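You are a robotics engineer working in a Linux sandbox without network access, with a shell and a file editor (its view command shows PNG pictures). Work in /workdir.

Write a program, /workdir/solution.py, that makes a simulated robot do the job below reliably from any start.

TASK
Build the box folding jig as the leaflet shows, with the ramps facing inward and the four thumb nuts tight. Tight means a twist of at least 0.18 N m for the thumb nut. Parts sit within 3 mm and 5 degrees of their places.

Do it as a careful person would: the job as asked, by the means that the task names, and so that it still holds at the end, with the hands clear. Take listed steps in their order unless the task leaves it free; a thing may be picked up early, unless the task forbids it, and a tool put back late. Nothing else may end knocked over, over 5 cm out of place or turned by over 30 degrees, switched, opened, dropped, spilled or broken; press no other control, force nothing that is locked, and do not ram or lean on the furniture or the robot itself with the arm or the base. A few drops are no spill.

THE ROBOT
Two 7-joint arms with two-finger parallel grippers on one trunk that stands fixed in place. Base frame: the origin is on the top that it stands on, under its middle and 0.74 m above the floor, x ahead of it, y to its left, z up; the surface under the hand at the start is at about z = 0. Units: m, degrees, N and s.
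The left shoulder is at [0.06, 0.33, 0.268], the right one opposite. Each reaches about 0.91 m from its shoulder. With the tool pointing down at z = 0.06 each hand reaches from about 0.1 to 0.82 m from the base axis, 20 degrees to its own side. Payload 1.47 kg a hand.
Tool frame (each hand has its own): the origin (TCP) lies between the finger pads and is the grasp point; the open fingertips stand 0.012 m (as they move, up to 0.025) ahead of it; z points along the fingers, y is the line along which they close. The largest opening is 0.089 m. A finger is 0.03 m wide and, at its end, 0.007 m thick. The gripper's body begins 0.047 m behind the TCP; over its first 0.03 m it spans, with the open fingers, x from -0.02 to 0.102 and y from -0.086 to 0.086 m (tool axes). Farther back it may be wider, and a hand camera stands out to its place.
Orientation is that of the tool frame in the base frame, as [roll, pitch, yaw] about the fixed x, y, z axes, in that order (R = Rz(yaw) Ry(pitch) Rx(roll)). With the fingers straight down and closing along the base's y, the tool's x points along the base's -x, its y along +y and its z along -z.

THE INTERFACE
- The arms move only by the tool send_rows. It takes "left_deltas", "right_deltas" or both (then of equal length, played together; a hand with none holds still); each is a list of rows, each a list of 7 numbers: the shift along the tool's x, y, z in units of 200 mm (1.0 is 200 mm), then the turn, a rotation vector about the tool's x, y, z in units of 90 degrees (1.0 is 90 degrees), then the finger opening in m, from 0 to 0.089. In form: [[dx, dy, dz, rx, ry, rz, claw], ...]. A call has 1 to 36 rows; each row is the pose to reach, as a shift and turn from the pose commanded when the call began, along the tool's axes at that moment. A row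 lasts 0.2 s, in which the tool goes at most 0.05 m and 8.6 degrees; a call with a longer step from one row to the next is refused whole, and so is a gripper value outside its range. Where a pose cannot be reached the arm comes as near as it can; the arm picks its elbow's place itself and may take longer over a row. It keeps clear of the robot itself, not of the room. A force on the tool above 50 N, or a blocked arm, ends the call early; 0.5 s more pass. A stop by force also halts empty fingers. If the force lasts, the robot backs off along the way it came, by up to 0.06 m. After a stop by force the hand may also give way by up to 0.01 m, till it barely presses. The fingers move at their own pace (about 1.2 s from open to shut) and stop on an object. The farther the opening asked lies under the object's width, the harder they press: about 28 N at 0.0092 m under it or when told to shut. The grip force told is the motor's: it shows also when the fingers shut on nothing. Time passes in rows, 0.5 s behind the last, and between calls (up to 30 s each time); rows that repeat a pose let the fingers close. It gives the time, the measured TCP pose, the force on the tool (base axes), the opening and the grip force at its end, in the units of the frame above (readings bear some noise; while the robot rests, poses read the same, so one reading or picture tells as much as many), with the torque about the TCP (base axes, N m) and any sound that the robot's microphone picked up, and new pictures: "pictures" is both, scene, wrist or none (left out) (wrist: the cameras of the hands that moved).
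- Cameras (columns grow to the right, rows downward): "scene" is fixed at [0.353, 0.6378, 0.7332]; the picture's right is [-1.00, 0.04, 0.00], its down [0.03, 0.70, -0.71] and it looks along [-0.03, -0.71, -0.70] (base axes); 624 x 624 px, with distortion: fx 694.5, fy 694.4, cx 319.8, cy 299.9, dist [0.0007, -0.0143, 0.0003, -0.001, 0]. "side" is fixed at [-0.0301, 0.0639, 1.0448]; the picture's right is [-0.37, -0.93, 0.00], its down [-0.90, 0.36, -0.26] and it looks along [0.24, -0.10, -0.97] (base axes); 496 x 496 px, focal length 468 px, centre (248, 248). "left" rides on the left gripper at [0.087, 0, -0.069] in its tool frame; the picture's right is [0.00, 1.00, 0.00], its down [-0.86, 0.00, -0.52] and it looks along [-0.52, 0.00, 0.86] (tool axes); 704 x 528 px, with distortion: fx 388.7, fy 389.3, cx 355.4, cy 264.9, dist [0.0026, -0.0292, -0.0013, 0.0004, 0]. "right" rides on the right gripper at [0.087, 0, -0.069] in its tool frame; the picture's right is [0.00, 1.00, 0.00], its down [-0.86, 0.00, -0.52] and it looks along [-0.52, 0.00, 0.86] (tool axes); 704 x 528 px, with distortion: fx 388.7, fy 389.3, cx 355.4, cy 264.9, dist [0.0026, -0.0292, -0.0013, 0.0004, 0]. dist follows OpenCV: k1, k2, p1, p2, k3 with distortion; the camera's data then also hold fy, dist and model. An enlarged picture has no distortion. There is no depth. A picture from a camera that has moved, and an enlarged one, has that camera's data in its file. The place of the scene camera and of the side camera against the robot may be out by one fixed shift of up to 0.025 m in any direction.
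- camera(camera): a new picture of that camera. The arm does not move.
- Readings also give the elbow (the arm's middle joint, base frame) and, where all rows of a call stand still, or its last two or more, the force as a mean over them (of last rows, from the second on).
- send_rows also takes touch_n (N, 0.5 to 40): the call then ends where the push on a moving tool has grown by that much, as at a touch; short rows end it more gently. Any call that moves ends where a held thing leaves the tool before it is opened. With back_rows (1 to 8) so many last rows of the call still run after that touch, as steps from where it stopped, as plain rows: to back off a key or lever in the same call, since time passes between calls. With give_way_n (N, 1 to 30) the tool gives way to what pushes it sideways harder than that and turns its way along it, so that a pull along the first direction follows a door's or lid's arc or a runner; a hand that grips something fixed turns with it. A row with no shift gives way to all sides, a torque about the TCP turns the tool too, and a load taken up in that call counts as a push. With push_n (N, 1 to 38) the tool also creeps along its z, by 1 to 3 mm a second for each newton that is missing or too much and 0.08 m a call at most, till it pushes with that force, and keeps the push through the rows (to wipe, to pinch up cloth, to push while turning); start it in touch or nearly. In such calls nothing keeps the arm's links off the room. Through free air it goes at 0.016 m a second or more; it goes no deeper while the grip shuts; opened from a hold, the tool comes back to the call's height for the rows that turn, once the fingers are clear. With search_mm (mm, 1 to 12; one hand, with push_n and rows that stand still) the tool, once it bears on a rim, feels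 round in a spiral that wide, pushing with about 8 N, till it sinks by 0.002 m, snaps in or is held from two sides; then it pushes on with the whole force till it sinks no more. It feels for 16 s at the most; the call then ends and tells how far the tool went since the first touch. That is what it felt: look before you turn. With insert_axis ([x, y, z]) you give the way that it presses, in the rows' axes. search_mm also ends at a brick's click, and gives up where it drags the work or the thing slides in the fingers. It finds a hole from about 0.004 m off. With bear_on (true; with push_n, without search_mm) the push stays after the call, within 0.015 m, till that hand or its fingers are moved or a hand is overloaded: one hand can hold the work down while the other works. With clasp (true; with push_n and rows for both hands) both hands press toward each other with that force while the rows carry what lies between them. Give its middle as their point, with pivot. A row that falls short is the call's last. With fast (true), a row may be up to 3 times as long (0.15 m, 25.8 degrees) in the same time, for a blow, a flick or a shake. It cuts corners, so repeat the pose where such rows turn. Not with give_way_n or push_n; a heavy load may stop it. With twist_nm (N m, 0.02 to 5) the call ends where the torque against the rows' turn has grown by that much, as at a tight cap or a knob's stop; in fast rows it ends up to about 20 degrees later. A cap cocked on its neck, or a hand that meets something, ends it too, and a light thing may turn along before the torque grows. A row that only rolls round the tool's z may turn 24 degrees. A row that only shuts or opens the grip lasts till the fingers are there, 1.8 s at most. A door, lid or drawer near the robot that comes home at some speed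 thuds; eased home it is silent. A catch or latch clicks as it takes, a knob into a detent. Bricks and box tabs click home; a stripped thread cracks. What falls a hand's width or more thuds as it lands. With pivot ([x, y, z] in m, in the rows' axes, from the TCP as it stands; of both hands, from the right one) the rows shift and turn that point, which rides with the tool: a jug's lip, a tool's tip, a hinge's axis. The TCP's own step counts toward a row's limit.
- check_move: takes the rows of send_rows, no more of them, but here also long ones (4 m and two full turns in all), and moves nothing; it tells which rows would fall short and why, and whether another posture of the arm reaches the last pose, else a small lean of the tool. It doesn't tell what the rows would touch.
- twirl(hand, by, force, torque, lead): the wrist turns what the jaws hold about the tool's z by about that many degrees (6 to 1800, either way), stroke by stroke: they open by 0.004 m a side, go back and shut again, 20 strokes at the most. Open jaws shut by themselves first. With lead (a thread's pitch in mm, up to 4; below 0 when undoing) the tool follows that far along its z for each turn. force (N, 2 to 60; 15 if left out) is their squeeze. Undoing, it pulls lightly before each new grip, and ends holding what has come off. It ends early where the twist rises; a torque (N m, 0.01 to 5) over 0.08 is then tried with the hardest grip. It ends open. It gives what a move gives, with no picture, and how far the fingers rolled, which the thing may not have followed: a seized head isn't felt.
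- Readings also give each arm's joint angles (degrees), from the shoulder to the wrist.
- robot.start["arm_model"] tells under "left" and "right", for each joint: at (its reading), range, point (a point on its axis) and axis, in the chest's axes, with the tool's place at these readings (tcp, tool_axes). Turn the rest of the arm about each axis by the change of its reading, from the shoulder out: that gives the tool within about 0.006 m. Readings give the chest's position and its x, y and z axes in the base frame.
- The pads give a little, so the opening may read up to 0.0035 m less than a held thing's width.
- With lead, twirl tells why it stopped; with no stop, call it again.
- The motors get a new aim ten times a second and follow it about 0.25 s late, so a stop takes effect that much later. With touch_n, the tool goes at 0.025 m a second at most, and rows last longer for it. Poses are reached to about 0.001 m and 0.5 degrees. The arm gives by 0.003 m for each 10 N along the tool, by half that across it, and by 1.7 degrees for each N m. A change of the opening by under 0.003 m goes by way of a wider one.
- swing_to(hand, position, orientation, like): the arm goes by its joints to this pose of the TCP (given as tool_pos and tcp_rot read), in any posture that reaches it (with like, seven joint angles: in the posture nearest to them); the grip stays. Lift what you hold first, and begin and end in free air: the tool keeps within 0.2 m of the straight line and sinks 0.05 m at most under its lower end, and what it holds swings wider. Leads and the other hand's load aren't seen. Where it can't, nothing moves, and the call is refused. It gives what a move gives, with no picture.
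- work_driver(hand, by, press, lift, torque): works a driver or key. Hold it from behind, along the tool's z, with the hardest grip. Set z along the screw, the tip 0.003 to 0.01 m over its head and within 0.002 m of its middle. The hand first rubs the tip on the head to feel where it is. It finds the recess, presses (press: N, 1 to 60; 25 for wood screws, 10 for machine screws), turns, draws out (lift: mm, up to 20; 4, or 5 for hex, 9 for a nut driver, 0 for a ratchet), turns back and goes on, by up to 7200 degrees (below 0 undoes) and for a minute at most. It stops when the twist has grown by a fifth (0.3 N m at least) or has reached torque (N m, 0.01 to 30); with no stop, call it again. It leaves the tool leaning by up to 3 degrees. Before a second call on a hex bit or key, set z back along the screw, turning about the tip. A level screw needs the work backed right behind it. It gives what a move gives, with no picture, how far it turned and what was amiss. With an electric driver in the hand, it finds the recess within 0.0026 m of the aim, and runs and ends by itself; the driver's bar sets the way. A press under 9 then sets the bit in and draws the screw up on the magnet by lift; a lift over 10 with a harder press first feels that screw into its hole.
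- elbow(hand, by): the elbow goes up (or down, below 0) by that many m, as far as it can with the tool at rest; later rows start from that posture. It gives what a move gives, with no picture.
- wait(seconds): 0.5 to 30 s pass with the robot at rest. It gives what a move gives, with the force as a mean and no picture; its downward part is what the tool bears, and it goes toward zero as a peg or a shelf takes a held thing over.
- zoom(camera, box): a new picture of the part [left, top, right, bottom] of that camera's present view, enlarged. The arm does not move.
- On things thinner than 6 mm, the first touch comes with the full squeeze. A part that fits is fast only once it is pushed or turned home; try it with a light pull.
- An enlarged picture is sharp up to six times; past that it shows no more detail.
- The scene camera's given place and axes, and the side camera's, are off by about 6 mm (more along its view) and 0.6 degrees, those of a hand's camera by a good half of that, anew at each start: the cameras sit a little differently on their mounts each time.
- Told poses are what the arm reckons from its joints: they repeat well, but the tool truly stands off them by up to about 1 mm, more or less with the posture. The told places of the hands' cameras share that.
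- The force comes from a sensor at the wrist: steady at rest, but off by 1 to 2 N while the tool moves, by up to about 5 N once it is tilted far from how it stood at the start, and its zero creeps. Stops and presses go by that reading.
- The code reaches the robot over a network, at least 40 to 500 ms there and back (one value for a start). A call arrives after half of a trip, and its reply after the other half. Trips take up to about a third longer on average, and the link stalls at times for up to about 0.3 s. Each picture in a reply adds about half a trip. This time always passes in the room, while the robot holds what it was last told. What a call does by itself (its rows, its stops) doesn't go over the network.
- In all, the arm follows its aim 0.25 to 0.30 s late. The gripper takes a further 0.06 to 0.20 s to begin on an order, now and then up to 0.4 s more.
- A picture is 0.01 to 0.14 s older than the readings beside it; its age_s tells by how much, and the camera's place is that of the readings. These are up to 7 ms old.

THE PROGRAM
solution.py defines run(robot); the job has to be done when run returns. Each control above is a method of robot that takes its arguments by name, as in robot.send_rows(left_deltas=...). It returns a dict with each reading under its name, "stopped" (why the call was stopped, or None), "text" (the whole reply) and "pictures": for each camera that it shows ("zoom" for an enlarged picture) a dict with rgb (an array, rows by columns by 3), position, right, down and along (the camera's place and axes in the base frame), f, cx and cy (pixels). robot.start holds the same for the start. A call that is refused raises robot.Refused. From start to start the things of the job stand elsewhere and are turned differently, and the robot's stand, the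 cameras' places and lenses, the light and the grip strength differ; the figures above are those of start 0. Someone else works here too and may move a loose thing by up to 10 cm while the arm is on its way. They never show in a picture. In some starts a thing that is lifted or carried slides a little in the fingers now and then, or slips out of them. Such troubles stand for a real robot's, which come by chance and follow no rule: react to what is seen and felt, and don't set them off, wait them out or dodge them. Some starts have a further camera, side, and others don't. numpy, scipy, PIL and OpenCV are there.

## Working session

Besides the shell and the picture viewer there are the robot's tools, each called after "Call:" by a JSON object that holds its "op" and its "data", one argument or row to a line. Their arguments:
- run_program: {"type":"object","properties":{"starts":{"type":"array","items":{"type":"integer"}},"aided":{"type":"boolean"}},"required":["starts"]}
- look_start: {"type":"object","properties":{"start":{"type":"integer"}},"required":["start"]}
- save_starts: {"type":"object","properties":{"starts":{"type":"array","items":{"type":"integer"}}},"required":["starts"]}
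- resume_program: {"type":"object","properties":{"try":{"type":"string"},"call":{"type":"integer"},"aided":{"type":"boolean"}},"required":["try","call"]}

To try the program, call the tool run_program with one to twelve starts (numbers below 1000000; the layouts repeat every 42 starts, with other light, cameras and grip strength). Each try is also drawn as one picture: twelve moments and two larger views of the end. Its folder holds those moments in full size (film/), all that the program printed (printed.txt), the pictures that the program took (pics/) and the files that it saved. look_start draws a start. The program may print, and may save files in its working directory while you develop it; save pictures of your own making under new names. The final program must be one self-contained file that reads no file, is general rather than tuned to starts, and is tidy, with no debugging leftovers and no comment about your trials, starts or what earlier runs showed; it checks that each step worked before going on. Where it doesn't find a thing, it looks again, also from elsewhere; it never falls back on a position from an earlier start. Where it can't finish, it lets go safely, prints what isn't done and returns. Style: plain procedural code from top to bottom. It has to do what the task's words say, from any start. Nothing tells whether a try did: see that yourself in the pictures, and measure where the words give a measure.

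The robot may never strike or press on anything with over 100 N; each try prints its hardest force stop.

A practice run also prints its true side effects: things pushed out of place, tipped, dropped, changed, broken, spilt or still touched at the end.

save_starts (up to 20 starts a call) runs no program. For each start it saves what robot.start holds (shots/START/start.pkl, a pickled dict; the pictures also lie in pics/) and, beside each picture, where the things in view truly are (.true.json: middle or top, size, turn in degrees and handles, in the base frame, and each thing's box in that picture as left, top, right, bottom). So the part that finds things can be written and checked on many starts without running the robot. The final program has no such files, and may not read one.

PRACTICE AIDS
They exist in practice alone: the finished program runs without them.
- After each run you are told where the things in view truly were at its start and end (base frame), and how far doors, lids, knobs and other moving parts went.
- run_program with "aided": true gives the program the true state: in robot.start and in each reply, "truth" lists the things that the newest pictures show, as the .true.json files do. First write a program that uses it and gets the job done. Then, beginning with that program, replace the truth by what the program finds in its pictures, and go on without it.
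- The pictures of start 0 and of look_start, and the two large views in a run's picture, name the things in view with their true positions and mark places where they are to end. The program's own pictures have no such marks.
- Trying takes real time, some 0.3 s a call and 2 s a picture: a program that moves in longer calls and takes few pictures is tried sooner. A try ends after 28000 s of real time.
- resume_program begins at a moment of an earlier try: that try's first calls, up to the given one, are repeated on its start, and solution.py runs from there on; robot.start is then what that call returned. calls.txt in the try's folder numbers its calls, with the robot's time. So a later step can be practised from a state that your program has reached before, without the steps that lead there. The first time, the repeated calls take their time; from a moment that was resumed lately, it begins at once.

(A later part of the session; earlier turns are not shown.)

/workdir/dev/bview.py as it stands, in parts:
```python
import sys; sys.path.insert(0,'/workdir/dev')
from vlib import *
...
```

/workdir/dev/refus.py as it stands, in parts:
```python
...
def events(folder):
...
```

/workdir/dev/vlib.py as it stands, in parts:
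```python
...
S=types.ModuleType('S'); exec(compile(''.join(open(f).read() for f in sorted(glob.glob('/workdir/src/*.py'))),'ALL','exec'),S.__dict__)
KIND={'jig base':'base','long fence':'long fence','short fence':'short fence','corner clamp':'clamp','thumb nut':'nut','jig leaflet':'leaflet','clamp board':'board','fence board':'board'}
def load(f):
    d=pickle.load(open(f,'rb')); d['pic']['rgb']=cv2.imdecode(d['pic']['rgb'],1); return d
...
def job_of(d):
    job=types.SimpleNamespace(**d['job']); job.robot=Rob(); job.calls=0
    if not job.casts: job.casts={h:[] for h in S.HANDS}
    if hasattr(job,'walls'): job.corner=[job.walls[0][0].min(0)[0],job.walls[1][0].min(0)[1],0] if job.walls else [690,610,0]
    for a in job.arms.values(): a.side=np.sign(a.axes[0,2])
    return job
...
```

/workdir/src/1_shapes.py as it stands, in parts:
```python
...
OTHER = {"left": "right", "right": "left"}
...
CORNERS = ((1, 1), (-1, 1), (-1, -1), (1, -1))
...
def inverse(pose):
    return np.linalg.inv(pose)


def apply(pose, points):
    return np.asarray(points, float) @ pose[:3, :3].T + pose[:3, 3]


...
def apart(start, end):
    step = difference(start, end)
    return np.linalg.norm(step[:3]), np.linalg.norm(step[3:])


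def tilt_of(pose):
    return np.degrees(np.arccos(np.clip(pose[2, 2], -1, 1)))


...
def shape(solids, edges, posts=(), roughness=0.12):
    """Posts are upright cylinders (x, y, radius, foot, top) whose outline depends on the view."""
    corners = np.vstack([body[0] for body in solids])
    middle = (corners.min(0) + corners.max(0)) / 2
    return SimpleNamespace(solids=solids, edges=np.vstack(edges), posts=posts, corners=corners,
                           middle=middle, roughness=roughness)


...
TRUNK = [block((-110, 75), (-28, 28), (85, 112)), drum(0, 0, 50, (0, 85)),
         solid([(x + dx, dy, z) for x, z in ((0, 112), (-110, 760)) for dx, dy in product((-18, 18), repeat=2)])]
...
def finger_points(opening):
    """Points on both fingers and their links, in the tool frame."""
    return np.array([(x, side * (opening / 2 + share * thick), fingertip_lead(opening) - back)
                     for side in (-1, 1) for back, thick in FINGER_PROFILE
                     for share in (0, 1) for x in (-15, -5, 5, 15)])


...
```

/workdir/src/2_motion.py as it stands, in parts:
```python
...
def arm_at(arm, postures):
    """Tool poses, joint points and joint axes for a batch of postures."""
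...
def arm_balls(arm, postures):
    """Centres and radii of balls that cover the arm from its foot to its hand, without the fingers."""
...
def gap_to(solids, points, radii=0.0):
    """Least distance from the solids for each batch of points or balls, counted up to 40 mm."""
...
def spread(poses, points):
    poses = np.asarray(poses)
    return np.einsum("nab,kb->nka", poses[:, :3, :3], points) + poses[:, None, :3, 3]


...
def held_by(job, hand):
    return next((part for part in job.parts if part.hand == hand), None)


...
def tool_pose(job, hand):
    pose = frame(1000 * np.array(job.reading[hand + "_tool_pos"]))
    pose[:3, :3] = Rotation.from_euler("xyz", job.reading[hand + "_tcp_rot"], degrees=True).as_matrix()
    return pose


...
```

View /tmp/o.png

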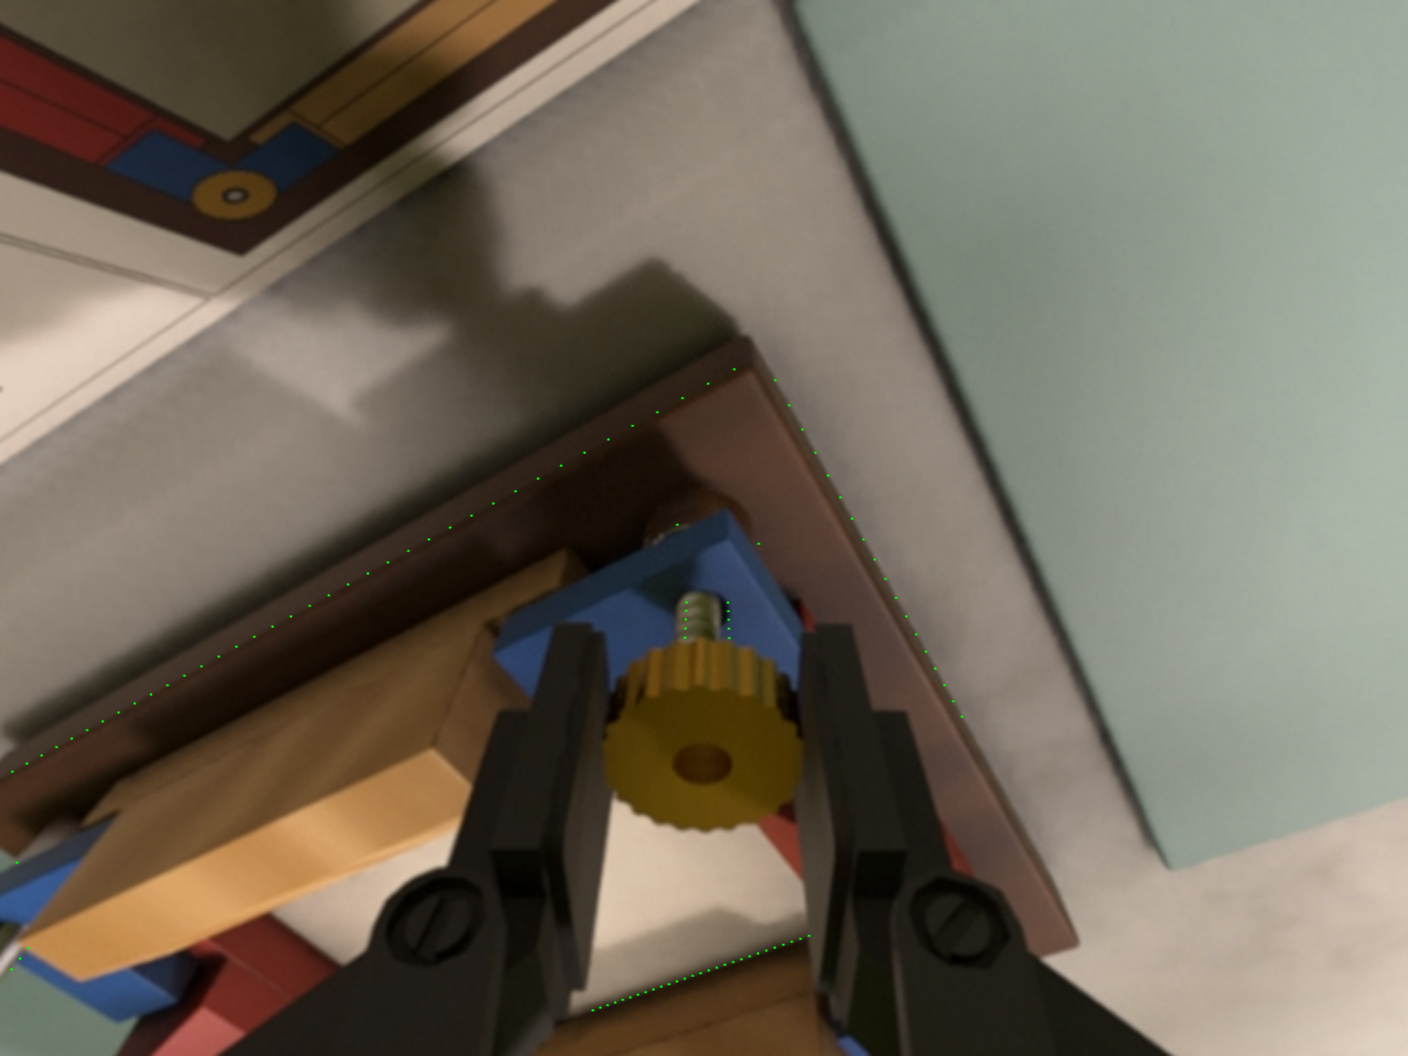

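```bash
cd /workdir && cat > dev/ctrack.py <<'E'
import sys; sys.path.insert(0,'/workdir/dev')
from vlib import *
for folder in sys.argv[1:]:
  last=None; st={}; print(folder); b=None
  for f in sorted(glob.glob(folder+'/v*.pkl')):
    d=pickle.load(open(f,'rb')); B=d['job']['base']; t=[t for t in d['truth'] if t['name']=='jig base']
    if t: b=t[0]
    if B is None or not b: continue
    for t in d['truth']:
        if t['name'] in('corner clamp','thumb nut'):
            c=S.apply(S.inverse(B),np.array(t['centre'])*1000)
            if abs(c[0])<110 and abs(c[1])<90 and 47<c[2]<(52 if 'clamp' in t['name'] else 73):
                k=S.CORNERS.index((np.sign(c[0]),np.sign(c[1])))
                st[k,t['name'][0]]='%d'%round((t['yaw']-b['yaw']+45)%90-45) if 'clamp' in t['name'] else 'n' if c[2]>66 else 'N'
    s='%s %s '%((np.array(b['centre'][:2])*1000),b['yaw'])+' '.join(st.get((k,'c'),'-')+st.get((k,'t'),'') for k in range(4))
    if s!=last: print(f[-8:-4],s)
    last=s
E
python3 dev/ctrack.py runs/016_*
```

```text
runs/016_start14
0022 [315. -64.] 171.0 - - - -
0157 [315. -64.] 171.0 - 0 - -
0187 [315. -64.] 171.0 - 0 - 0
0208 [315. -64.] 171.0 0 0 - 0
0242 [315. -64.] 171.0 0 0 0 0
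0269 [315. -64.] 171.0 0 0n 0 0
0287 [315. -64.] 171.0 0 0N 0 0
0316 [314. -64.] 171.0 0 0N 0n 0
0334 [315. -64.] 171.0 0 0N 0N 0
0371 [315. -64.] 171.0 0 0N 0N 0n
0373 [313. -62.] 171.0 -1 0N 0N -1n
0378 [313. -62.] 171.0 -2 0N 0N -1n
0381 [311. -60.] 171.0 2 0N 0N -5n
0417 [311. -60.] 171.0 1 0N 0N -5N
0471 [310. -58.] 170.0 2n 0N 0N -5N
0473 [309. -57.] 169.0 3n 0N 1N -5N
0478 [309. -57.] 169.0 3n 0N 0N -5N
0481 [309. -56.] 169.0 2n 0N 0N -5N
0506 [309. -56.] 169.0 1n 0N 0N -5N
0524 [309. -56.] 169.0 1N 0N 0N -5N
runs/016_start2
0021 [ 348. -270.] -90.0 - - - -
0144 [ 347. -270.] -90.0 - - - -1
0174 [ 347. -270.] -90.0 - - 0 -1
0201 [ 347. -270.] -90.0 0 - 0 -1
0230 [ 347. -270.] -90.0 0 0 0 -1
0264 [ 347. -270.] -90.0 0 0 0n -1
0266 [ 346. -271.] -90.0 0 0 1n -2
0274 [ 345. -272.] -91.0 0 1 1n -2
0303 [ 344. -272.] -91.0 0 1 1n -2n
0321 [ 344. -271.] -91.0 0 1 1n -2N
0344 [ 344. -272.] -91.0 0 1 1n -2N
0362 [ 344. -272.] -91.0 0 1 1N -2N
0384 [ 344. -272.] -91.0 0n 1 1N -2N
0409 [ 344. -272.] -91.0 0N 1 1N -2N
0451 [ 344. -271.] -91.0 0N 1n 1N -2N
0469 [ 344. -271.] -91.0 0N 1N 1N -2N
runs/016_start22
0024 [348. 130.] -90.0 - - - -
0154 [348. 130.] -90.0 - - - 0
0158 [348. 130.] -90.0 - - - 1
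0180 [348. 130.] -90.0 - 0 - 1
0201 [348. 130.] -90.0 - 0 0 1
0205 [348. 130.] -90.0 - 0 -1 1
0236 [348. 130.] -90.0 0 0 -1 1
0267 [348. 130.] -90.0 -1 0 -1n 1
0280 [348. 130.] -90.0 -1 0 -1n 0
0295 [347. 130.] -90.0 -1 0 -1N 0
0316 [347. 130.] -90.0 -1 0n -1N 0
0334 [347. 130.] -90.0 -1 0N -1N 0
0356 [347. 130.] -90.0 -1 0N -1N 0n
0374 [347. 130.] -90.0 -1 0N -1N 0N
0405 [347. 130.] -90.0 -1n 0N -1N 0N
0423 [347. 130.] -90.0 -1N 0N -1N 0N
runs/016_start4
0022 [ 255. -170.] 98.0 - - - -
0156 [ 255. -170.] 98.0 - - 0 -
0175 [ 255. -170.] 98.0 - - 0 0
0202 [ 255. -171.] 99.0 1 - 0 -1
0245 [ 255. -171.] 99.0 1 0 0 -1
0249 [ 255. -171.] 99.0 1 -1 0 -1
0276 [ 255. -171.] 99.0 1 -1 0n -1
0293 [ 255. -171.] 99.0 1 -1 0N -1
0322 [ 255. -171.] 99.0 1 -1 0N -1n
0340 [ 254. -171.] 99.0 1 -1 0N -1N
0355 [ 254. -171.] 99.0 1n -1 0N -1N
0373 [ 254. -171.] 99.0 1N -1 0N -1N
0411 [ 255. -171.] 99.0 1N -1n 0N -1N
0463 [ 254. -171.] 99.0 1N -1N 0N -1N
```

```bash
cd /workdir && sed -n '560,665p' runs/016_start14/log.txt | grep -v "camera" | sed -E 's/stopped in row//; s/the force on the tool changed by as much as was asked.*/TOUCH/' | cut -c1-260
```

```text
#353 send_ l t=1135.6 [159.7, -266.4, 102.4] [-179.9, 30.9, 0.1] F [-0.1, -0.7, 0.3] Tz -0.08 w 88.6   [1157]
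#354 send_ l t=1137.5 [160.0, -266.4, 102.3] [-179.9, 30.9, 0.1] F [0.0, -0.8, 0.3] Tz -0.08 w 45.5   [1158]
#355 send_ l t=1141.8 [159.7, -265.9, 31.9] [-179.9, 30.9, 0.1] F [-0.2, -0.7, 0.5] Tz -0.08 w 45.5   [1160]
#356 send_ l t=1143.7 [159.8, -266.0, 32.2] [-179.9, 30.9, 0.1] F [0.5, -1.1, 0.8] Tz -0.09 w 28.7   [1161]
#357 send_ l t=1145.6 [160.2, -266.2, 102.4] [-179.9, 30.9, 0.1] F [0.0, -0.6, -0.5] Tz -0.07 w 28.7   [1162]
  < hold q0.78 [-0.5 -0.2  1.1] 0.1
> fit_in_place nu[ 153.5 -265.9   77.6] y0 t1 in l
#359 swing l t=1148.9 [229.3, 26.7, 165.8] [-179.9, 30.0, -53.9] F [-0.3, -0.7, -0.6] Tz -0.07 w 28.7 q [60, 6, -1, 120, 3, 84, 4] off 0  [1167]
  < hold q0.80 [-0.2  1.   0.8] 0.1
  < fit base s0.64 [-0.2  0.7 -0.  -0. ]
#361 send_ l t=1151.9 [230.4, 26.6, 114.4] [-179.9, 30.1, -53.9] F [0.1, -0.5, -0.9] Tz -0.04 w 28.7   [1171]
  < hold q0.82 [-0.7 -0.   0.4] 0.3
  < fit base s0.76 [-0.2  0.1  0.1 -0.1]
#363 send_ l t=1154.8 [230.6, 26.6, 104.1] [-179.9, 30.1, -53.9] F [-0.1, -0.2, 0.6] Tz -0.05 w 28.7  ![" 6 (left hand): TOUCH
  < sink_onto STUCK [-0.9  1.   7.5]
  < hold q0.82 [-0.7  0.1  0.6] 0.2
#365 send_ l t=1157.7 [232.1, 24.6, 166.8] [-179.5, 30.2, -53.6] F [-0.2, -1.0, -0.6] Tz -0.08 w 28.7   [1180]
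  < hold q0.82 [ 1.   0.  -1.1] 0.2
  < fit base s0.64 [ 0.3  0.   0.  -0. ]
#367 send_ l t=1160.7 [231.6, 25.6, 114.5] [-179.5, 29.6, -53.7] F [0.2, -0.8, -0.2] Tz -0.04 w 28.7   [1184]
  < hold q0.82 [-0.5  0.   0.5] 0.2
  < fit base s0.76 [-0.2  0.2  0.1 -0. ]
#369 send_ l t=1163.7 [231.5, 25.7, 104.3] [-179.1, 30.0, -53.5] F [0.0, -0.7, 0.6] Tz -0.06 w 28.7  ![" 6 (left hand): TOUCH
#370 send_ l t=1168.8 [230.1, 28.0, 95.6] [-179.6, 29.8, -53.7] F [0.4, -1.4, 0.3] Tz -0.04 w 28.7  !['the left tool went since the first touch: [-0.0018, 0.0025, -0.0085]', ' 2 (left hand): it sank and bears again, or is held from two sides; the commanded pos
  < sink_onto ok [-1.4  2.6 -0.9]
  < hold q0.82 [-0.4 -0.2  0.4] 1.0
#372 send_ l t=1171.7 [230.8, 26.0, 166.9] [-179.6, 29.8, -53.7] F [0.3, -0.7, -0.1] Tz -0.04 w 28.7   [1200]
  < hold q0.83 [ 0.3 -0.  -0.1] 2.0
  < fit base s0.43 [-0.  -0.2 -0.  -0. ]
#374 send_ l t=1174.7 [230.5, 26.8, 114.8] [-179.0, 26.9, -53.4] F [0.4, -0.6, -0.3] Tz -0.02 w 28.7   [1204]
  < hold q0.84 [-0.1 -0.  -0.1] 0.0
  < fit base s0.77 [ 1.9 -1.9  0.2 -0. ]
#376 send_ l t=1177.7 [229.1, 28.3, 104.5] [-179.0, 26.9, -53.4] F [0.3, -0.2, 1.0] Tz -0.03 w 28.7  ![" 6 (left hand): TOUCH
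#377 send_ l t=1185.6 [228.0, 31.4, 95.9] [-179.9, 26.7, -54.0] F [0.3, -1.0, 1.0] Tz -0.03 w 28.7  !['the left tool went since the first touch: [-0.0019, 0.0046, -0.0087]', ' 2 (left hand): it sank and bears again, or is held from two sides; the commanded pos
  < sink_onto ok [-1.2  2.8 -1.2]
  < hold q0.84 [-0.4  0.2  0.5] 1.0
#379 send_ l t=1188.6 [228.9, 28.9, 166.9] [-179.4, 26.9, -53.7] F [0.0, -0.8, -0.1] Tz -0.05 w 28.7   [1228]
> put_aside nu[224.3  34.5 140.8] y-54 t1 in l
#380 swing l t=1194.2 [281.3, -33.3, 132.2] [-179.2, 25.8, 81.4] F [0.5, -0.9, -0.1] Tz -0.05 w 28.7 q [50, -8, 4, 148, 44, 28, 98] off 2  [1236]
  < hold q0.85 [ 1.2 -1.3 -0.9] 2.0
#382 send_ l t=1200.0 [281.2, -36.5, 61.6] [-179.8, 24.0, 80.9] F [-0.1, -0.2, 3.1] Tz -0.07 w 28.7   [1243]
#383 send_ l t=1201.5 [281.6, -35.5, 59.7] [-179.8, 24.0, 80.9] F [0.4, -1.0, 0.0] Tz -0.05 w 36.4   [1245]
#384 send_ l t=1203.4 [282.3, -35.9, 130.1] [-179.5, 24.0, 81.2] F [0.8, -1.1, 0.4] Tz -0.07 w 36.4   [1246]
#385 send_ l t=1205.5 [282.1, -36.0, 130.0] [-179.5, 24.1, 81.2] F [0.4, -1.2, 0.3] Tz -0.05 w 88.6   [1247]
> pick_up nu[279.8 -40.7  35.5] y81 t0 left cost 0.7 grip 0.0
#386 swing l t=1215.9 [280.0, -40.7, 126.1] [179.7, -0.2, 50.7] F [0.3, -0.8, 0.3] Tz -0.01 w 88.6 q [49, 1, 10, 134, -1, 45, 111] off 7  [1260]
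  < locate nu loose q0.87 [ 2.4  0.3  1.4  1.2  1.  -0. ]
  < look_again nu[280.1 -38.1  37. ] y81 t1
#388 send_ l t=1226.9 [280.8, -38.2, 126.7] [-179.8, 1.2, 50.7] F [0.3, -1.0, 0.4] Tz -0.01 w 88.6   [1277]
#389 send_ l t=1228.9 [280.7, -38.3, 126.8] [-179.8, 1.2, 50.7] F [0.2, -0.7, 0.4] Tz -0.01 w 45.1   [1278]
#390 send_ l t=1232.8 [280.1, -37.9, 57.2] [-179.8, 1.2, 50.7] F [0.3, -0.7, 0.0] Tz -0.01 w 45.1   [1280]
#391 send_ l t=1234.7 [280.2, -38.0, 57.4] [-179.9, 1.2, 50.7] F [0.7, -1.1, 0.3] Tz -0.02 w 28.7   [1282]
#392 send_ l t=1236.6 [280.8, -38.5, 127.5] [-179.8, 1.2, 50.7] F [0.5, -1.1, -0.5] Tz -0.02 w 28.7   [1285]
  < hold q0.85 [-1.7 -0.9  2. ] 1.0
> fit_in_place nu[278.7 -39.6 105.5] y51 t2 in l
#394 swing l t=1239.2 [225.9, 35.3, 163.1] [-180.0, -1.0, 65.9] F [0.6, -0.3, -0.2] Tz -0.01 w 28.7 q [55, -20, 6, 148, 2, 52, 126] off 2  [1289]
  < hold q0.85 [ 0.4  0.2 -0.2] 0.7
  < fit base s0.78 [ 2.2 -1.9  0.1  0.1]
#396 send_ l t=1242.2 [224.1, 36.9, 110.6] [-180.0, -0.1, 65.8] F [0.2, -0.7, -0.2] Tz -0.01 w 28.7   [1294]
  < hold q0.85 [ 0.3 -0.2  0.1] 0.6
  < fit base s0.67 [-0.2  0.1 -0.1  0. ]
#398 send_ l t=1245.7 [223.9, 35.5, 91.9] [-179.9, -0.6, 65.8] F [0.9, -1.9, -2.2] Tz -0.01 w 28.7  ![" 8 (left hand): TOUCH
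  < sink_onto ok [-0.3 -0.6 -0.9]
  < hold q0.87 [ 0.3  0.1 -0.3] 1.9
#400 send_ l t=1248.2 [223.9, 35.4, 91.9] [-179.9, -0.6, 65.8] F [0.3, -0.4, 0.6] Tz -0.01 w 36.4   [1304]
#401 send_ l t=1250.0 [224.0, 35.7, 162.3] [180.0, -0.6, 65.8] F [0.5, -0.6, 0.2] Tz -0.01 w 36.4   [1306]
#402 send_ l t=1252.5 [224.0, 35.6, 162.1] [-179.9, -0.6, 65.8] F [0.5, -0.8, 0.3] Tz -0.01 w 88.9   [1308]
  < fit base s0.79 [ 0.1  0.   0.  -0. ]
  < locate nu seat q0.86 [ 0.6  0.   0.7 -0.1  1.1  0. ]
> tighten nu[223.   35.8  71. ] y66 t0 seat3
#404 send_ l t=1254.9 [223.0, 35.4, 156.8] [180.0, -0.1, 65.8] F [0.3, -1.0, 0.4] Tz -0.01 w 88.9   [1312]
  < fit base s0.78 [0.2 0.2 0.1 0. ]
#406 send_ l t=1257.3 [223.1, 35.7, 155.7] [180.0, -0.1, 65.8] F [0.4, -0.9, 0.4] Tz -0.01 w 42.3   [1315]
#407 send_ l t=1261.2 [222.6, 35.3, 86.7] [180.0, -0.1, 65.8] F [0.4, -0.8, 0.5] Tz -0.01 w 42.3   [1318]
#408 twirl l t=1304.1 [224.2, 35.9, 84.7] [179.5, 0.3, -114.2] F [0.4, -0.7, 0.2] Tz 0.0 w 44.1  !['fingers rolled: 720.0', 'strokes: 5'] [1386]
#409 send_ l t=1310.8 [220.6, 34.6, 86.7] [179.9, -0.1, 66.3] F [0.6, -0.8, 0.0] Tz 0.0 w 42.0   [1393]
#410 twirl l t=1372.2 [224.4, 36.5, 84.4] [-179.8, 0.0, -113.1] F [0.4, -0.3, 0.4] Tz -0.01 w 44.1  !['fingers rolled: 720.0', 'strokes: 6'] [1496]
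#411 send_ l t=1378.5 [222.6, 35.3, 86.2] [180.0, 0.0, 65.6] F [0.4, -0.4, -0.1] Tz 0.0 w 41.6   [1502]
#412 twirl l t=1421.0 [224.5, 36.0, 83.1] [179.3, -0.3, -110.0] F [0.6, -0.3, 0.0] Tz -0.01 w 44.4  !['fingers rolled: 720.0', 'strokes: 5'] [1574]
#413 send_ l t=1427.3 [222.9, 35.7, 87.0] [179.8, 0.2, 65.9] F [0.4, 0.0, -0.1] Tz -0.01 w 41.6   [1580]
#414 twirl l t=1440.4 [223.6, 35.7, 86.7] [179.9, -0.1, 47.0] F [0.8, -0.3, -0.2] Tz -0.01 w 44.4  !['fingers rolled: 10.0', 'strokes: 2', 'stopped: the twist at the wrist rose to the torque asked for'] [1601]
#415 send_ l t=1442.2 [223.7, 35.8, 156.5] [-179.9, -0.1, 47.0] F [0.9, -0.3, 0.2] Tz -0.01 w 42.0   [1602]
#416 send_ l t=1444.3 [223.7, 35.8, 156.4] [-179.9, -0.1, 47.0] F [0.9, -0.4, 0.1] Tz -0.01 w 88.9   [1603]
  < fit base s0.80 [-0.2 -0.7  0.2 -0.1]
  < locate nu seat q0.60 [-0.  -0.   1.   0.9 -0.8 -0. ]
> pick_up nu[ 164.6 -347.2    7.2] y0 t2 left cost 10.2 grip 3.0
#418 swing l t=1450.2 [294.0, 35.0, 177.2] [-179.8, 0.0, 47.0] F [0.8, -0.3, 0.2] Tz -0.01 w 88.9 q [38, -14, 14, 140, 4, 54, 95] off 0  [1613]
```

```bash
cd /workdir && cat > dev/lag.py <<'E'
import sys,re; sys.path.insert(0,'/workdir/dev')
from vlib import *
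R=[]
for folder in sys.argv[1:]:
    L=open(folder+'/log.txt').read().split('\n'); cam=None
    for i,l in enumerate(L):
        if ' camera ' in l: cam=int(l.split()[0][1:])
        if '< sink_onto' in l and 'first touch' not in L[i-1]:
            d=pickle.load(open(f'{folder}/v{cam:04d}.pkl','rb')); job=job_of(d); h=d['args']['camera']
            lag=(job.aim[h]-S.tool_pose(job,h))[:2,3]; e=np.array(l.split('[')[1][:-1].split(),float)
            if 'STUCK' in l: R.append([*lag,*e[:2]]); print(folder[-7:],cam,S.held_by(job,h).kind,lag,e,e[:2]-lag)
R=np.array(R); print(np.sqrt((R[:,2:]**2).sum(1).mean()),[np.sqrt(((R[:,2:]-k*R[:,:2])**2).sum(1).mean()) for k in(.3,.5,1)])
E
python3 dev/lag.py runs/016_*; sed -n '612,650p' runs/016_start22/log.txt | grep -v "camera" | sed -E 's/stopped in row//; s/the force on the tool changed by as much as was asked.*/TOUCH/' | cut -c1-230
```

```text
start14 307 nut [-0.51 -0.32] [-0.  -0.1  7.2] [0.51 0.22]
start14 362 nut [ 0.35 -0.16] [-0.9  1.   7.5] [-1.25  1.16]
start14 462 nut [ 0.65 -0.24] [ 0.2 -0.   7.6] [-0.45  0.24]
_start2 135 clamp [ 0.17 -0.28] [ 0.3  0.3 25.7] [0.13 0.58]
_start2 192 clamp [0.3  0.72] [-0.2  0.3 25.7] [-0.5  -0.42]
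_start2 255 nut [0.57 0.16] [0.9 0.6 8.1] [0.33 0.44]
_start2 294 nut [ 0.66 -0.09] [1.  0.2 7.8] [0.34 0.29]
_start2 335 nut [ 0.22 -0.6 ] [-0.2 -0.6  7.7] [-0.42 -0.  ]
_start2 375 nut [-0.05  0.14] [ 0.6 -0.2  7.7] [ 0.65 -0.34]
_start2 442 nut [ 0.82 -0.22] [ 0.1 -0.   5. ] [-0.72  0.22]
start22 171 clamp [ 0.61 -0.05] [-0.  -1.1 26.4] [-0.61 -1.05]
start22 258 nut [0.23 0.15] [ 0.1 -0.4  6.6] [-0.13 -0.55]
start22 307 nut [ 0.48 -0.36] [ 0.3 -0.8  7.1] [-0.18 -0.44]
start22 347 nut [-0.23  0.04] [ 0.1 -0.5  7.5] [ 0.33 -0.54]
start22 386 nut [0.2  0.07] [-0.1  0.9  7.7] [-0.3   0.83]
_start4 193 clamp [-0.33 -0.23] [ 0.   0.5 25.9] [0.33 0.73]
_start4 237 clamp [ 0.52 -0.62] [ 0.5  0.1 26.5] [-0.02  0.72]
_start4 313 nut [-0.72  0.52] [ 0.2 -0.7  7.8] [ 0.92 -1.22]
_start4 402 nut [ 0.15 -0.37] [0.4 0.4 7.8] [0.25 0.77]
0.7159829459891963 [np.float64(0.7072449082546803), np.float64(0.7247451154595584), np.float64(0.8394248380805285)]
  < hold q0.85 [ 0.7 -0.2 -1. ] 0.6
  < fit base s0.67 [-0.4 -0.2 -0.5  0. ]
#387 send_ l t=1215.9 [267.2, 234.4, 99.5] [180.0, -3.1, 44.7] F [0.0, 0.6, 0.8] Tz 0.0 w 30.0  ![" 6 (left hand): TOUCH
  < sink_onto STUCK [-0.1  0.9  7.7]
  < hold q0.86 [ 0.5 -0.  -0.7] 0.2
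#389 send_ l t=1218.7 [267.5, 234.1, 162.2] [179.8, -2.6, 44.7] F [0.1, 0.5, 0.0] Tz -0.01 w 30.0   [1265]
  < hold q0.85 [-0.3 -0.1  0.1] 0.8
  < fit base s0.77 [ 0.5  0.3 -0.5 -0. ]
#391 send_ l t=1221.5 [266.9, 233.5, 109.3] [179.7, -3.2, 44.7] F [0.1, 0.6, -0.2] Tz -0.01 w 30.0   [1269]
  < hold q0.85 [-0.1 -0.2  0.1] 0.3
  < fit base s0.68 [-0.4  0.2 -0.4  0. ]
#393 send_ l t=1224.1 [267.2, 233.3, 99.1] [179.7, -3.2, 44.6] F [0.4, 0.3, -0.3] Tz 0.0 w 30.0  ![" 6 (left hand): TOUCH
#394 send_ l t=1227.3 [267.4, 233.3, 91.2] [179.5, -2.8, 44.6] F [0.7, 0.1, 1.1] Tz 0.01 w 29.3  !['the left tool went since the first touch: [-0.0004, 0.0002, -0.0076]', ' 2 (left hand): it sank and bears again, or is held from t
  < sink_onto ok [ 0.5  0.2 -0.2]
  < hold q0.82 [-0.5  0.3 -1.4] 16.2 SLID
#396 send_ l t=1230.1 [266.9, 233.5, 161.3] [-180.0, -3.2, 44.6] F [-0.1, 0.3, -0.1] Tz -0.01 w 29.3   [1285]
  < hold q0.77 [ 0.4  0.  -0.7] 0.6
  < fit base s0.77 [ 0.2 -0.1 -0.4  0. ]
#398 send_ l t=1232.1 [269.6, 233.3, 162.2] [-179.8, -1.9, 44.6] F [0.0, 0.4, -0.2] Tz -0.01 w 29.3   [1289]
  < hold q0.76 [-0.   0.   0.4] 0.1
> fit_in_place nu[269.6 231.2 143. ] y45 t18 in l
#400 swing l t=1235.5 [266.2, 227.1, 159.6] [-179.9, -19.8, 104.6] F [0.1, 0.4, -0.1] Tz 0.03 w 29.3 q [32, -31, 5, 156, -10, 71, 146] off 0  [1296]
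  < hold q0.79 [-0.7  0.5 -0.8] 0.7
  < fit base s0.62 [-0.2 -0.5 -0.2 -0.1]
#402 send_ l t=1238.3 [266.3, 228.1, 107.4] [179.8, -18.8, 104.6] F [0.2, 0.3, 0.1] Tz 0.02 w 29.3   [1300]
  < hold q0.76 [ 0.1 -0.4 -0.2] 0.1
  < fit base s0.58 [-0.3 -0.  -0.2 -0. ]
#404 send_ l t=1241.5 [267.5, 227.3, 88.8] [179.8, -18.8, 104.6] F [0.0, 0.6, 0.9] Tz 0.01 w 29.3  ![" 8 (left hand): TOUCH
  < sink_onto ok [ 0.5 -0.6 -0.1]
```

```bash
cd /workdir && cat dev/refus.py; python3 dev/refus.py runs/016_* | cut -c1-220 | tail -60
```

```text
import sys,re; sys.path.insert(0,'/workdir/dev'); from vlib import *
def events(folder):
    d=load(sorted(glob.glob(folder+'/v*.pkl'))[0]); job=job_of(d); q={h:S.posture_of(job,h) for h in S.HANDS}; w={h:89 for h in S.HANDS}
    for l in open(folder+'/log.txt'):
        m=re.match(r'#(\d+) (swing|send_|twirl) (\w) t=\S+ (\[.*?\]) (\[.*?\]).* w (\S+)',l)
        if m:
            h='left' if m[3]=='l' else 'right'; w[h]=float(m[6])
            if m[2]=='swing': n=np.array(eval(re.search(r'q (\[.*?\])',l)[1]),float); yield job,int(m[1]),h,q[h],n,q[S.OTHER[h]],w[h],'STOP' if 'stopped' in l else 'ok'; q[h]=n
            else:
                T=S.frame(eval(m[4])); T[:3,:3]=S.Rotation.from_euler('xyz',eval(m[5]),degrees=True).as_matrix(); q[h]=S.solve_arm(job.arms[h],[T],[q[h]],20)[0][0]
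        m=re.match(r'#(\d+) REFUSED swing_to \[(.*?)\] \[(.*?)\]',l)
        if m:
            p=np.array(m[2].split(),float); n=np.array(m[3].split(),float); h=min(S.HANDS,key=lambda h:np.linalg.norm(S.arm_at(job.arms[h],n)[0][0,:3,3]-p))
            yield job,int(m[1]),h,q[h],n,q[S.OTHER[h]],w[h],'REF'
if __name__=='__main__':
  seen=set(); oks=[]
  for f in sys.argv[1:]:
    for job,c,h,a,b,o,w,res in events(f):
        P=np.linspace(a,b,21); C,r=S.arm_balls(job.arms[h],P); O,_=S.arm_balls(job.arms[S.OTHER[h]],o); T=S.arm_at(job.arms[h],P)[0]
        g=[S.ball_gap(C[:,3:],r[3:],O,r).min(),S.gap_to(S.TRUNK[:3],C[:,3:],r[3:]+150).min()+150,S.ball_gap(C[:,S.FOREARM+3:],r[S.FOREARM+3:],C[:,:S.ELBOW-1],r[:S.ELBOW-1]).min()]
        key=(h,tuple((b/14).round()))
        if res=='ok': oks.append(g)
        elif key not in seen and not(f.endswith('t1') and 275<c<450):
            seen.add(key); print(f[-2:],c,res,h[0],b.astype(int).tolist(),T[-1,:3,3].astype(int).tolist(),'w%d'%w,'other/mast/self',np.round(g).astype(int).tolist())
  print('ok',np.sort(oks,0)[:8].round().T); print(job.arms['left'].low,job.arms['left'].high)Traceback (most recent call last):
  File "/workdir/dev/refus.py", line 20, in <module>
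    g=[S.ball_gap(C[:,3:],r[3:],O,r).min(),S.gap_to(S.TRUNK[:3],C[:,3:],r[3:]+150).min()+150,S.ball_gap(C[:,S.FOREARM+3:],r[S.FOREARM+3:],C[:,:S.ELBOW-1],r[:S.ELBOW-1]).min()]
                                                                                                            ^^^^^^^^^
AttributeError: module 'S' has no attribute 'FOREARM'
```

```bash
cd /workdir && python3 - <<'E'
s=open('dev/refus.py').read()
s=s[:s.index("if __name__")]+'''
def which(A,ra,B,rb):
    D=np.linalg.norm(A[:,:,None]-B[:,None],axis=3)-ra[:,None]-rb; k=np.unravel_index(D.argmin(),D.shape); return [int(D.min()),*map(int,k)]
def gaps(job,h,a,b,o,w):
    P=np.linspace(a,b,21); C,r=S.arm_balls(job.arms[h],P); O,_=S.arm_balls(job.arms[S.OTHER[h]],o); T=S.arm_at(job.arms[h],P)[0]
    F=S.spread(T,S.finger_points(w)); z=np.zeros(F.shape[1])
    return T,dict(other=which(C,r,O,r),fo=which(F,z,O,r),own=which(C[:,S.WRIST:],r[S.WRIST:],C[:,:S.ELBOW-1],r[:S.ELBOW-1]),fs=which(F,z,C[:,:S.ELBOW-1],r[:S.ELBOW-1]),trunk=[int(S.gap_to(S.TRUNK[:3],C[:,3:],r[3:]+150).min()+150)])
if __name__=='__main__':
  seen=set(); oks=[]
  for f in sys.argv[1:]:
    for job,c,h,a,b,o,w,res in events(f):
        T,g=gaps(job,h,a,b,o,w); key=(h,tuple((b/14).round()))
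        if res=='ok': oks.append(g)
        elif key not in seen and not(f.endswith('11_start1') and 275<c<450):
            seen.add(key); print(f[-2:],c,res,h[0],a.astype(int).tolist(),b.astype(int).tolist(),T[-1,:3,3].astype(int).tolist(),'w%d'%w,{k:v for k,v in g.items() if v[0]<60})
  for k in g: print(k,sorted(x[k] for x in oks)[:8])
  print(job.arms['left'].low,job.arms['left'].high,S.ELBOW,S.WRIST,S.HAND)
'''
open('dev/refus.py','w').write(s)
E
python3 dev/refus.py runs/016_* | cut -c1-260 | tail -60
```

```text
14 290 REF r [49, -37, -44, 157, 113, -30, -67] [61, -45, -63, 162, 148, -57, -104] [170, -352, 102] w88 {'own': [33, 20, 11, 2], 'fs': [33, 20, 76, 0]}
14 291 REF r [49, -37, -44, 157, 113, -30, -67] [109, -52, -68, 162, 144, -61, -101] [152, -272, 100] w88 {'own': [35, 20, 11, 2], 'fs': [30, 20, 76, 0]}
14 337 REF l [49, 62, 43, 60, -7, 68, 92] [68, 54, 6, 61, 28, 70, 75] [168, -346, 103] w88 {'other': [38, 13, 17, 4], 'fo': [33, 10, 0, 0]}
14 344 REF r [25, -33, -44, 153, 116, -15, -95] [46, -31, -59, 161, 161, -49, -112] [168, -349, 98] w88 {'own': [25, 20, 11, 2], 'fs': [18, 20, 76, 0]}
14 419 REF l [38, -14, 14, 140, 4, 54, 95] [41, 51, 44, 88, -6, 38, 119] [170, -342, 95] w88 {'other': [33, 19, 24, 4], 'fo': [18, 20, 4, 0]}
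14 420 REF l [38, -14, 14, 140, 4, 54, 95] [42, 56, 46, 77, -7, 52, 105] [172, -343, 103] w88 {'other': [38, 18, 24, 4], 'fo': [32, 20, 4, 0]}
14 428 REF l [47, 58, 47, 57, -7, 73, 94] [33, 68, 65, 76, -32, 55, 117] [175, -347, 102] w88 {'other': [27, 0, 18, 4], 'fo': [26, 0, 68, 4]}
14 434 REF r [-36, -17, 9, 150, -130, -14, -132] [-35, -11, 11, 159, -171, -48, -166] [167, -344, 100] w88 {'own': [30, 20, 11, 2], 'fs': [26, 20, 76, 0]}
14 440 REF l [26, 66, 76, 72, -40, 63, 133] [26, 74, 74, 85, -52, 50, 143] [171, -343, 96] w88 {'other': [34, 20, 24, 4], 'fo': [19, 20, 4, 0]}
14 446 REF r [50, -30, -41, 155, 109, -19, -158] [79, -26, -53, 163, 151, -54, -172] [168, -342, 100] w88 {'own': [23, 20, 9, 2], 'fs': [16, 20, 52, 1]}
t2 160 REF l [19, -8, 1, 120, 0, 68, -24] [82, 19, -1, 116, 1, 45, -11] [139, -182, 93] w88 {'other': [10, 20, 28, 4], 'trunk': [58]}
t2 218 REF r [97, -45, -35, 160, 109, -31, -154] [62, -47, -25, 163, 72, -1, -151] [406, -115, 294] w48 {'own': [57, 20, 1, 3]}
t2 220 REF r [97, -45, -35, 160, 109, -31, -154] [60, -52, -35, 165, 38, 19, -137] [370, -101, 283] w48 {'own': [59, 10, 1, 3]}
t2 418 STOP r [40, 1, 10, 137, 1, 40, 95] [-11, -54, 0, 169, 1, 65, 34] [269, -367, 161] w0 {}
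t4 141 REF r [24, -35, -32, 163, 107, -27, -96] [30, -28, -21, 157, 71, -2, -37] [497, -320, 238] w48 {'own': [57, 0, 1, 3]}
t4 143 REF r [24, -35, -32, 163, 107, -27, -96] [45, -35, -16, 163, 54, 12, -42] [409, -128, 230] w48 {'own': [54, 6, 1, 3]}
t4 225 REF r [22, -41, -15, 168, 77, -1, -58] [47, -39, -24, 164, 117, -28, -72] [375, -325, 171] w48 {'own': [31, 0, 1, 3]}
t4 390 REF r [16, -37, -14, 163, 75, -8, -42] [48, -41, -25, 161, 116, -36, -84] [381, -352, 199] w30 {'own': [56, 1, 1, 3]}
t4 392 REF r [16, -37, -14, 163, 75, -8, -42] [48, -41, -25, 161, 114, -35, -89] [388, -350, 204] w30 {'own': [56, 1, 1, 3]}
other [[20, 19, 26, 4], [23, 0, 16, 5], [23, 0, 27, 4], [24, 0, 26, 4], [25, 20, 26, 4], [27, 0, 18, 4], [33, 16, 23, 4], [36, 7, 32, 4]]
fo [[26, 0, 68, 4], [26, 3, 5, 18], [38, 0, 0, 0], [40, 0, 76, 0], [40, 5, 143, 4], [40, 16, 140, 4], [40, 20, 0, 0], [41, 13, 143, 2]]
own [[17, 20, 14, 3], [19, 0, 12, 3], [19, 0, 14, 3], [20, 0, 18, 2], [20, 20, 18, 2], [24, 20, 12, 3], [26, 0, 12, 3], [29, 20, 9, 3]]
fs [[4, 0, 140, 2], [17, 0, 135, 1], [17, 0, 140, 2], [17, 20, 135, 1], [27, 19, 140, 2], [41, 20, 60, 1], [42, 0, 68, 1], [50, 20, 68, 2]]
trunk [[35], [36], [37], [40], [44], [46], [46], [46]]
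[-172. -113. -172.    0. -172.  -92. -172.] [172. 115. 172. 178. 172. 175. 172.] 9 14 18
```

```bash
cd /workdir && cat > /tmp/a.py <<'E'
import sys; sys.path.insert(0,'/workdir/dev'); from refus import *
for f in sys.argv[1:]:
    for job,c,h,a,b,o,w,res in events(f):
        if w<60 and max(abs(a[4]),abs(b[4]))>60:
            T=S.arm_at(job.arms[h],np.linspace(a,b,9))[0]; up=T[:,2,:3]
            dev=np.degrees(np.arccos(np.clip(up@up[0],-1,1)))
            print(f[-2:],c,res,a.astype(int).tolist(),b.astype(int).tolist(),'w%d'%w,'tilt',[int(180-S.tilt_of(t)) for t in T[::4]],'dev %d %d'%(dev.max(),dev[-1]),'z',T[::4,2,3].astype(int),'turn %d'%S.apart(T[0],T[-1])[1])
E
python3 /tmp/a.py runs/016_* runs/011_start4| cut -c1-200; grep -h REFUSED runs/01*/log.txt | sed -E 's/.*\] //' | cut -c1-200| sort | uniq -c
```

```text
t2 215 ok [127, -28, -50, 159, 147, -44, -164] [132, -43, -46, 156, 146, -62, -157] w48 tilt [0, 0, 0] dev 0 0 z [ 95 124 154] turn 0
t2 216 ok [132, -43, -46, 156, 146, -62, -157] [114, -44, -41, 158, 128, -46, -156] w48 tilt [0, 11, 23] dev 23 23 z [154 151 158] turn 23
t2 217 ok [114, -44, -41, 158, 128, -46, -156] [97, -45, -35, 160, 109, -31, -154] w48 tilt [23, 33, 43] dev 20 20 z [158 177 203] turn 20
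t2 218 REF [97, -45, -35, 160, 109, -31, -154] [62, -47, -25, 163, 72, -1, -151] w48 tilt [43, 57, 62] dev 25 25 z [203 257 294] turn 29
t2 220 REF [97, -45, -35, 160, 109, -31, -154] [60, -52, -35, 165, 38, 19, -137] w48 tilt [43, 62, 59] dev 24 23 z [203 276 283] turn 39
t2 222 ok [97, -45, -35, 160, 109, -31, -154] [87, -40, -34, 158, 118, -33, -130] w48 tilt [43, 39, 36] dev 18 18 z [203 194 185] turn 38
t2 223 ok [87, -40, -34, 158, 118, -33, -130] [78, -37, -33, 156, 125, -35, -105] w48 tilt [36, 34, 32] dev 16 16 z [185 182 180] turn 37
t2 224 ok [78, -37, -33, 156, 125, -35, -105] [59, -29, -30, 153, 141, -39, -55] w48 tilt [32, 27, 21] dev 25 25 z [180 168 158] turn 76
t2 225 ok [59, -29, -30, 153, 141, -39, -55] [24, -14, -28, 146, 171, -48, 46] w48 tilt [21, 10, 1] dev 20 20 z [158 145 139] turn 156
t4 139 ok [12, -40, -41, 168, 145, -49, -160] [21, -40, -38, 167, 124, -40, -124] w48 tilt [0, 10, 20] dev 20 20 z [ 94  99 113] turn 22
t4 140 ok [21, -40, -38, 167, 124, -40, -124] [24, -35, -32, 163, 107, -27, -96] w48 tilt [20, 29, 37] dev 19 19 z [113 135 160] turn 19
t4 141 REF [24, -35, -32, 163, 107, -27, -96] [30, -28, -21, 157, 71, -2, -37] w48 tilt [37, 47, 50] dev 28 28 z [160 208 238] turn 30
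t4 143 REF [24, -35, -32, 163, 107, -27, -96] [45, -35, -16, 163, 54, 12, -42] w48 tilt [37, 50, 47] dev 19 19 z [160 217 230] turn 60
t4 145 ok [24, -35, -32, 163, 107, -27, -96] [22, -34, -28, 163, 94, -17, -66] w48 tilt [37, 41, 44] dev 17 17 z [160 174 186] turn 18
t4 146 ok [22, -34, -28, 163, 94, -17, -66] [20, -34, -23, 162, 81, -7, -37] w48 tilt [44, 48, 50] dev 16 16 z [186 205 221] turn 17
t4 147 ok [20, -34, -23, 162, 81, -7, -37] [19, -33, -19, 162, 66, 2, -6] w48 tilt [50, 50, 49] dev 15 15 z [221 228 230] turn 15
t4 148 ok [19, -33, -19, 162, 66, 2, -6] [17, -32, -14, 161, 56, 12, 21] w48 tilt [49, 48, 46] dev 16 16 z [230 231 229] turn 16
t4 224 ok [0, -43, -10, 171, 37, 24, -46] [22, -41, -15, 168, 77, -1, -58] w48 tilt [38, 48, 52] dev 16 16 z [191 221 227] turn 23
t4 225 REF [22, -41, -15, 168, 77, -1, -58] [47, -39, -24, 164, 117, -28, -72] w48 tilt [52, 49, 37] dev 16 16 z [227 207 171] turn 23
t4 227 ok [22, -41, -15, 168, 77, -1, -58] [20, -39, -11, 165, 57, -8, -77] w48 tilt [52, 54, 57] dev 38 38 z [227 254 286] turn 42
t4 231 ok [11, -35, -1, 163, -49, -25, -96] [10, -34, 2, 162, -78, -31, -108] w48 tilt [70, 67, 63] dev 31 31 z [361 340 312] turn 42
t4 232 ok [10, -34, 2, 162, -78, -31, -108] [9, -32, 4, 161, -110, -36, -116] w48 tilt [63, 55, 46] dev 27 27 z [312 271 229] turn 40
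t4 233 ok [9, -32, 4, 161, -110, -36, -116] [4, -30, 9, 160, -140, -44, -128] w48 tilt [46, 36, 25] dev 24 24 z [229 192 162] turn 41
t4 234 ok [4, -30, 9, 160, -140, -44, -128] [1, -29, 13, 159, -172, -50, -137] w48 tilt [25, 12, 0] dev 25 25 z [162 143 139] turn 40
t4 389 ok [-11, -33, -8, 164, 40, 16, -6] [16, -37, -14, 163, 75, -8, -42] w30 tilt [39, 49, 54] dev 19 19 z [208 245 259] turn 20
t4 390 REF [16, -37, -14, 163, 75, -8, -42] [48, -41, -25, 161, 116, -36, -84] w30 tilt [54, 51, 39] dev 18 18 z [259 241 199] turn 19
t4 392 REF [16, -37, -14, 163, 75, -8, -42] [48, -41, -25, 161, 114, -35, -89] w30 tilt [54, 51, 40] dev 20 20 z [259 243 204] turn 23
t4 394 REF [16, -37, -14, 163, 75, -8, -42] [46, -40, -23, 162, 115, -35, -76] w30 tilt [54, 51, 39] dev 16 16 z [259 237 197] turn 16
t4 396 ok [16, -37, -14, 163, 75, -8, -42] [32, -39, -19, 162, 95, -21, -73] w30 tilt [54, 54, 51] dev 13 13 z [259 255 242] turn 15
t4 397 ok [32, -39, -19, 162, 95, -21, -73] [51, -42, -26, 161, 114, -37, -102] w30 tilt [51, 47, 40] dev 17 17 z [242 226 205] turn 20
t4 398 ok [51, -42, -26, 161, 114, -37, -102] [70, -46, -32, 161, 131, -51, -131] w30 tilt [40, 32, 22] dev 20 20 z [205 185 169] turn 31
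t4 399 ok [70, -46, -32, 161, 131, -51, -131] [90, -51, -39, 160, 148, -67, -157] w30 tilt [22, 12, 0] dev 22 22 z [169 163 165] turn 37
t4 181 ok [12, -40, -41, 168, 145, -49, -159] [14, -41, -31, 166, 66, -53, -109] w48 tilt [0, 34, 68] dev 68 68 z [ 94 163 315] turn 69
t4 182 ok [14, -41, -31, 166, 66, -53, -109] [5, -37, -12, 164, -11, -51, -60] w48 tilt [68, 94, 103] dev 37 37 z [315 464 519] turn 67
t4 183 ok [5, -37, -12, 164, -11, -51, -60] [0, -33, 3, 161, -90, -50, -11] w48 tilt [103, 91, 65] dev 39 39 z [519 459 323] turn 68
t4 184 REF [0, -33, 3, 161, -90, -50, -11] [-8, -30, 20, 159, -167, -51, 37] w48 tilt [65, 33, 0] dev 65 65 z [323 194 139] turn 66
t4 185 REF [0, -33, 3, 161, -90, -50, -11] [-8, -36, 17, 152, -168, -63, 37] w48 tilt [65, 36, 0] dev 64 64 z [323 232 201] turn 65
t4 186 ok [0, -33, 3, 161, -90, -50, -11] [-5, -36, 6, 132, -111, -58, 28] w48 tilt [65, 66, 65] dev 1 1 z [323 399 466] turn 2
t4 187 REF [-5, -36, 6, 132, -111, -58, 28] [-8, -30, 20, 159, -167, -51, 37] w48 tilt [65, 31, 0] dev 66 66 z [466 258 139] turn 68
t4 189 ok [-5, -36, 6, 132, -111, -58, 28] [9, -34, 0, 138, -40, -56, 39] w48 tilt [65, 95, 118] dev 80 80 z [466 596 698] turn 81
t4 191 ok [20, -32, -5, 145, 30, -54, 52] [31, -30, -9, 151, 101, -51, 62] w48 tilt [113, 88, 59] dev 72 72 z [637 493 329] turn 76
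t4 192 ok [31, -30, -9, 151, 101, -51, 62] [44, -28, -15, 158, 171, -50, 74] w48 tilt [59, 29, 0] dev 59 59 z [329 198 140] turn 74
    170 it found no way there; nothing moved
```

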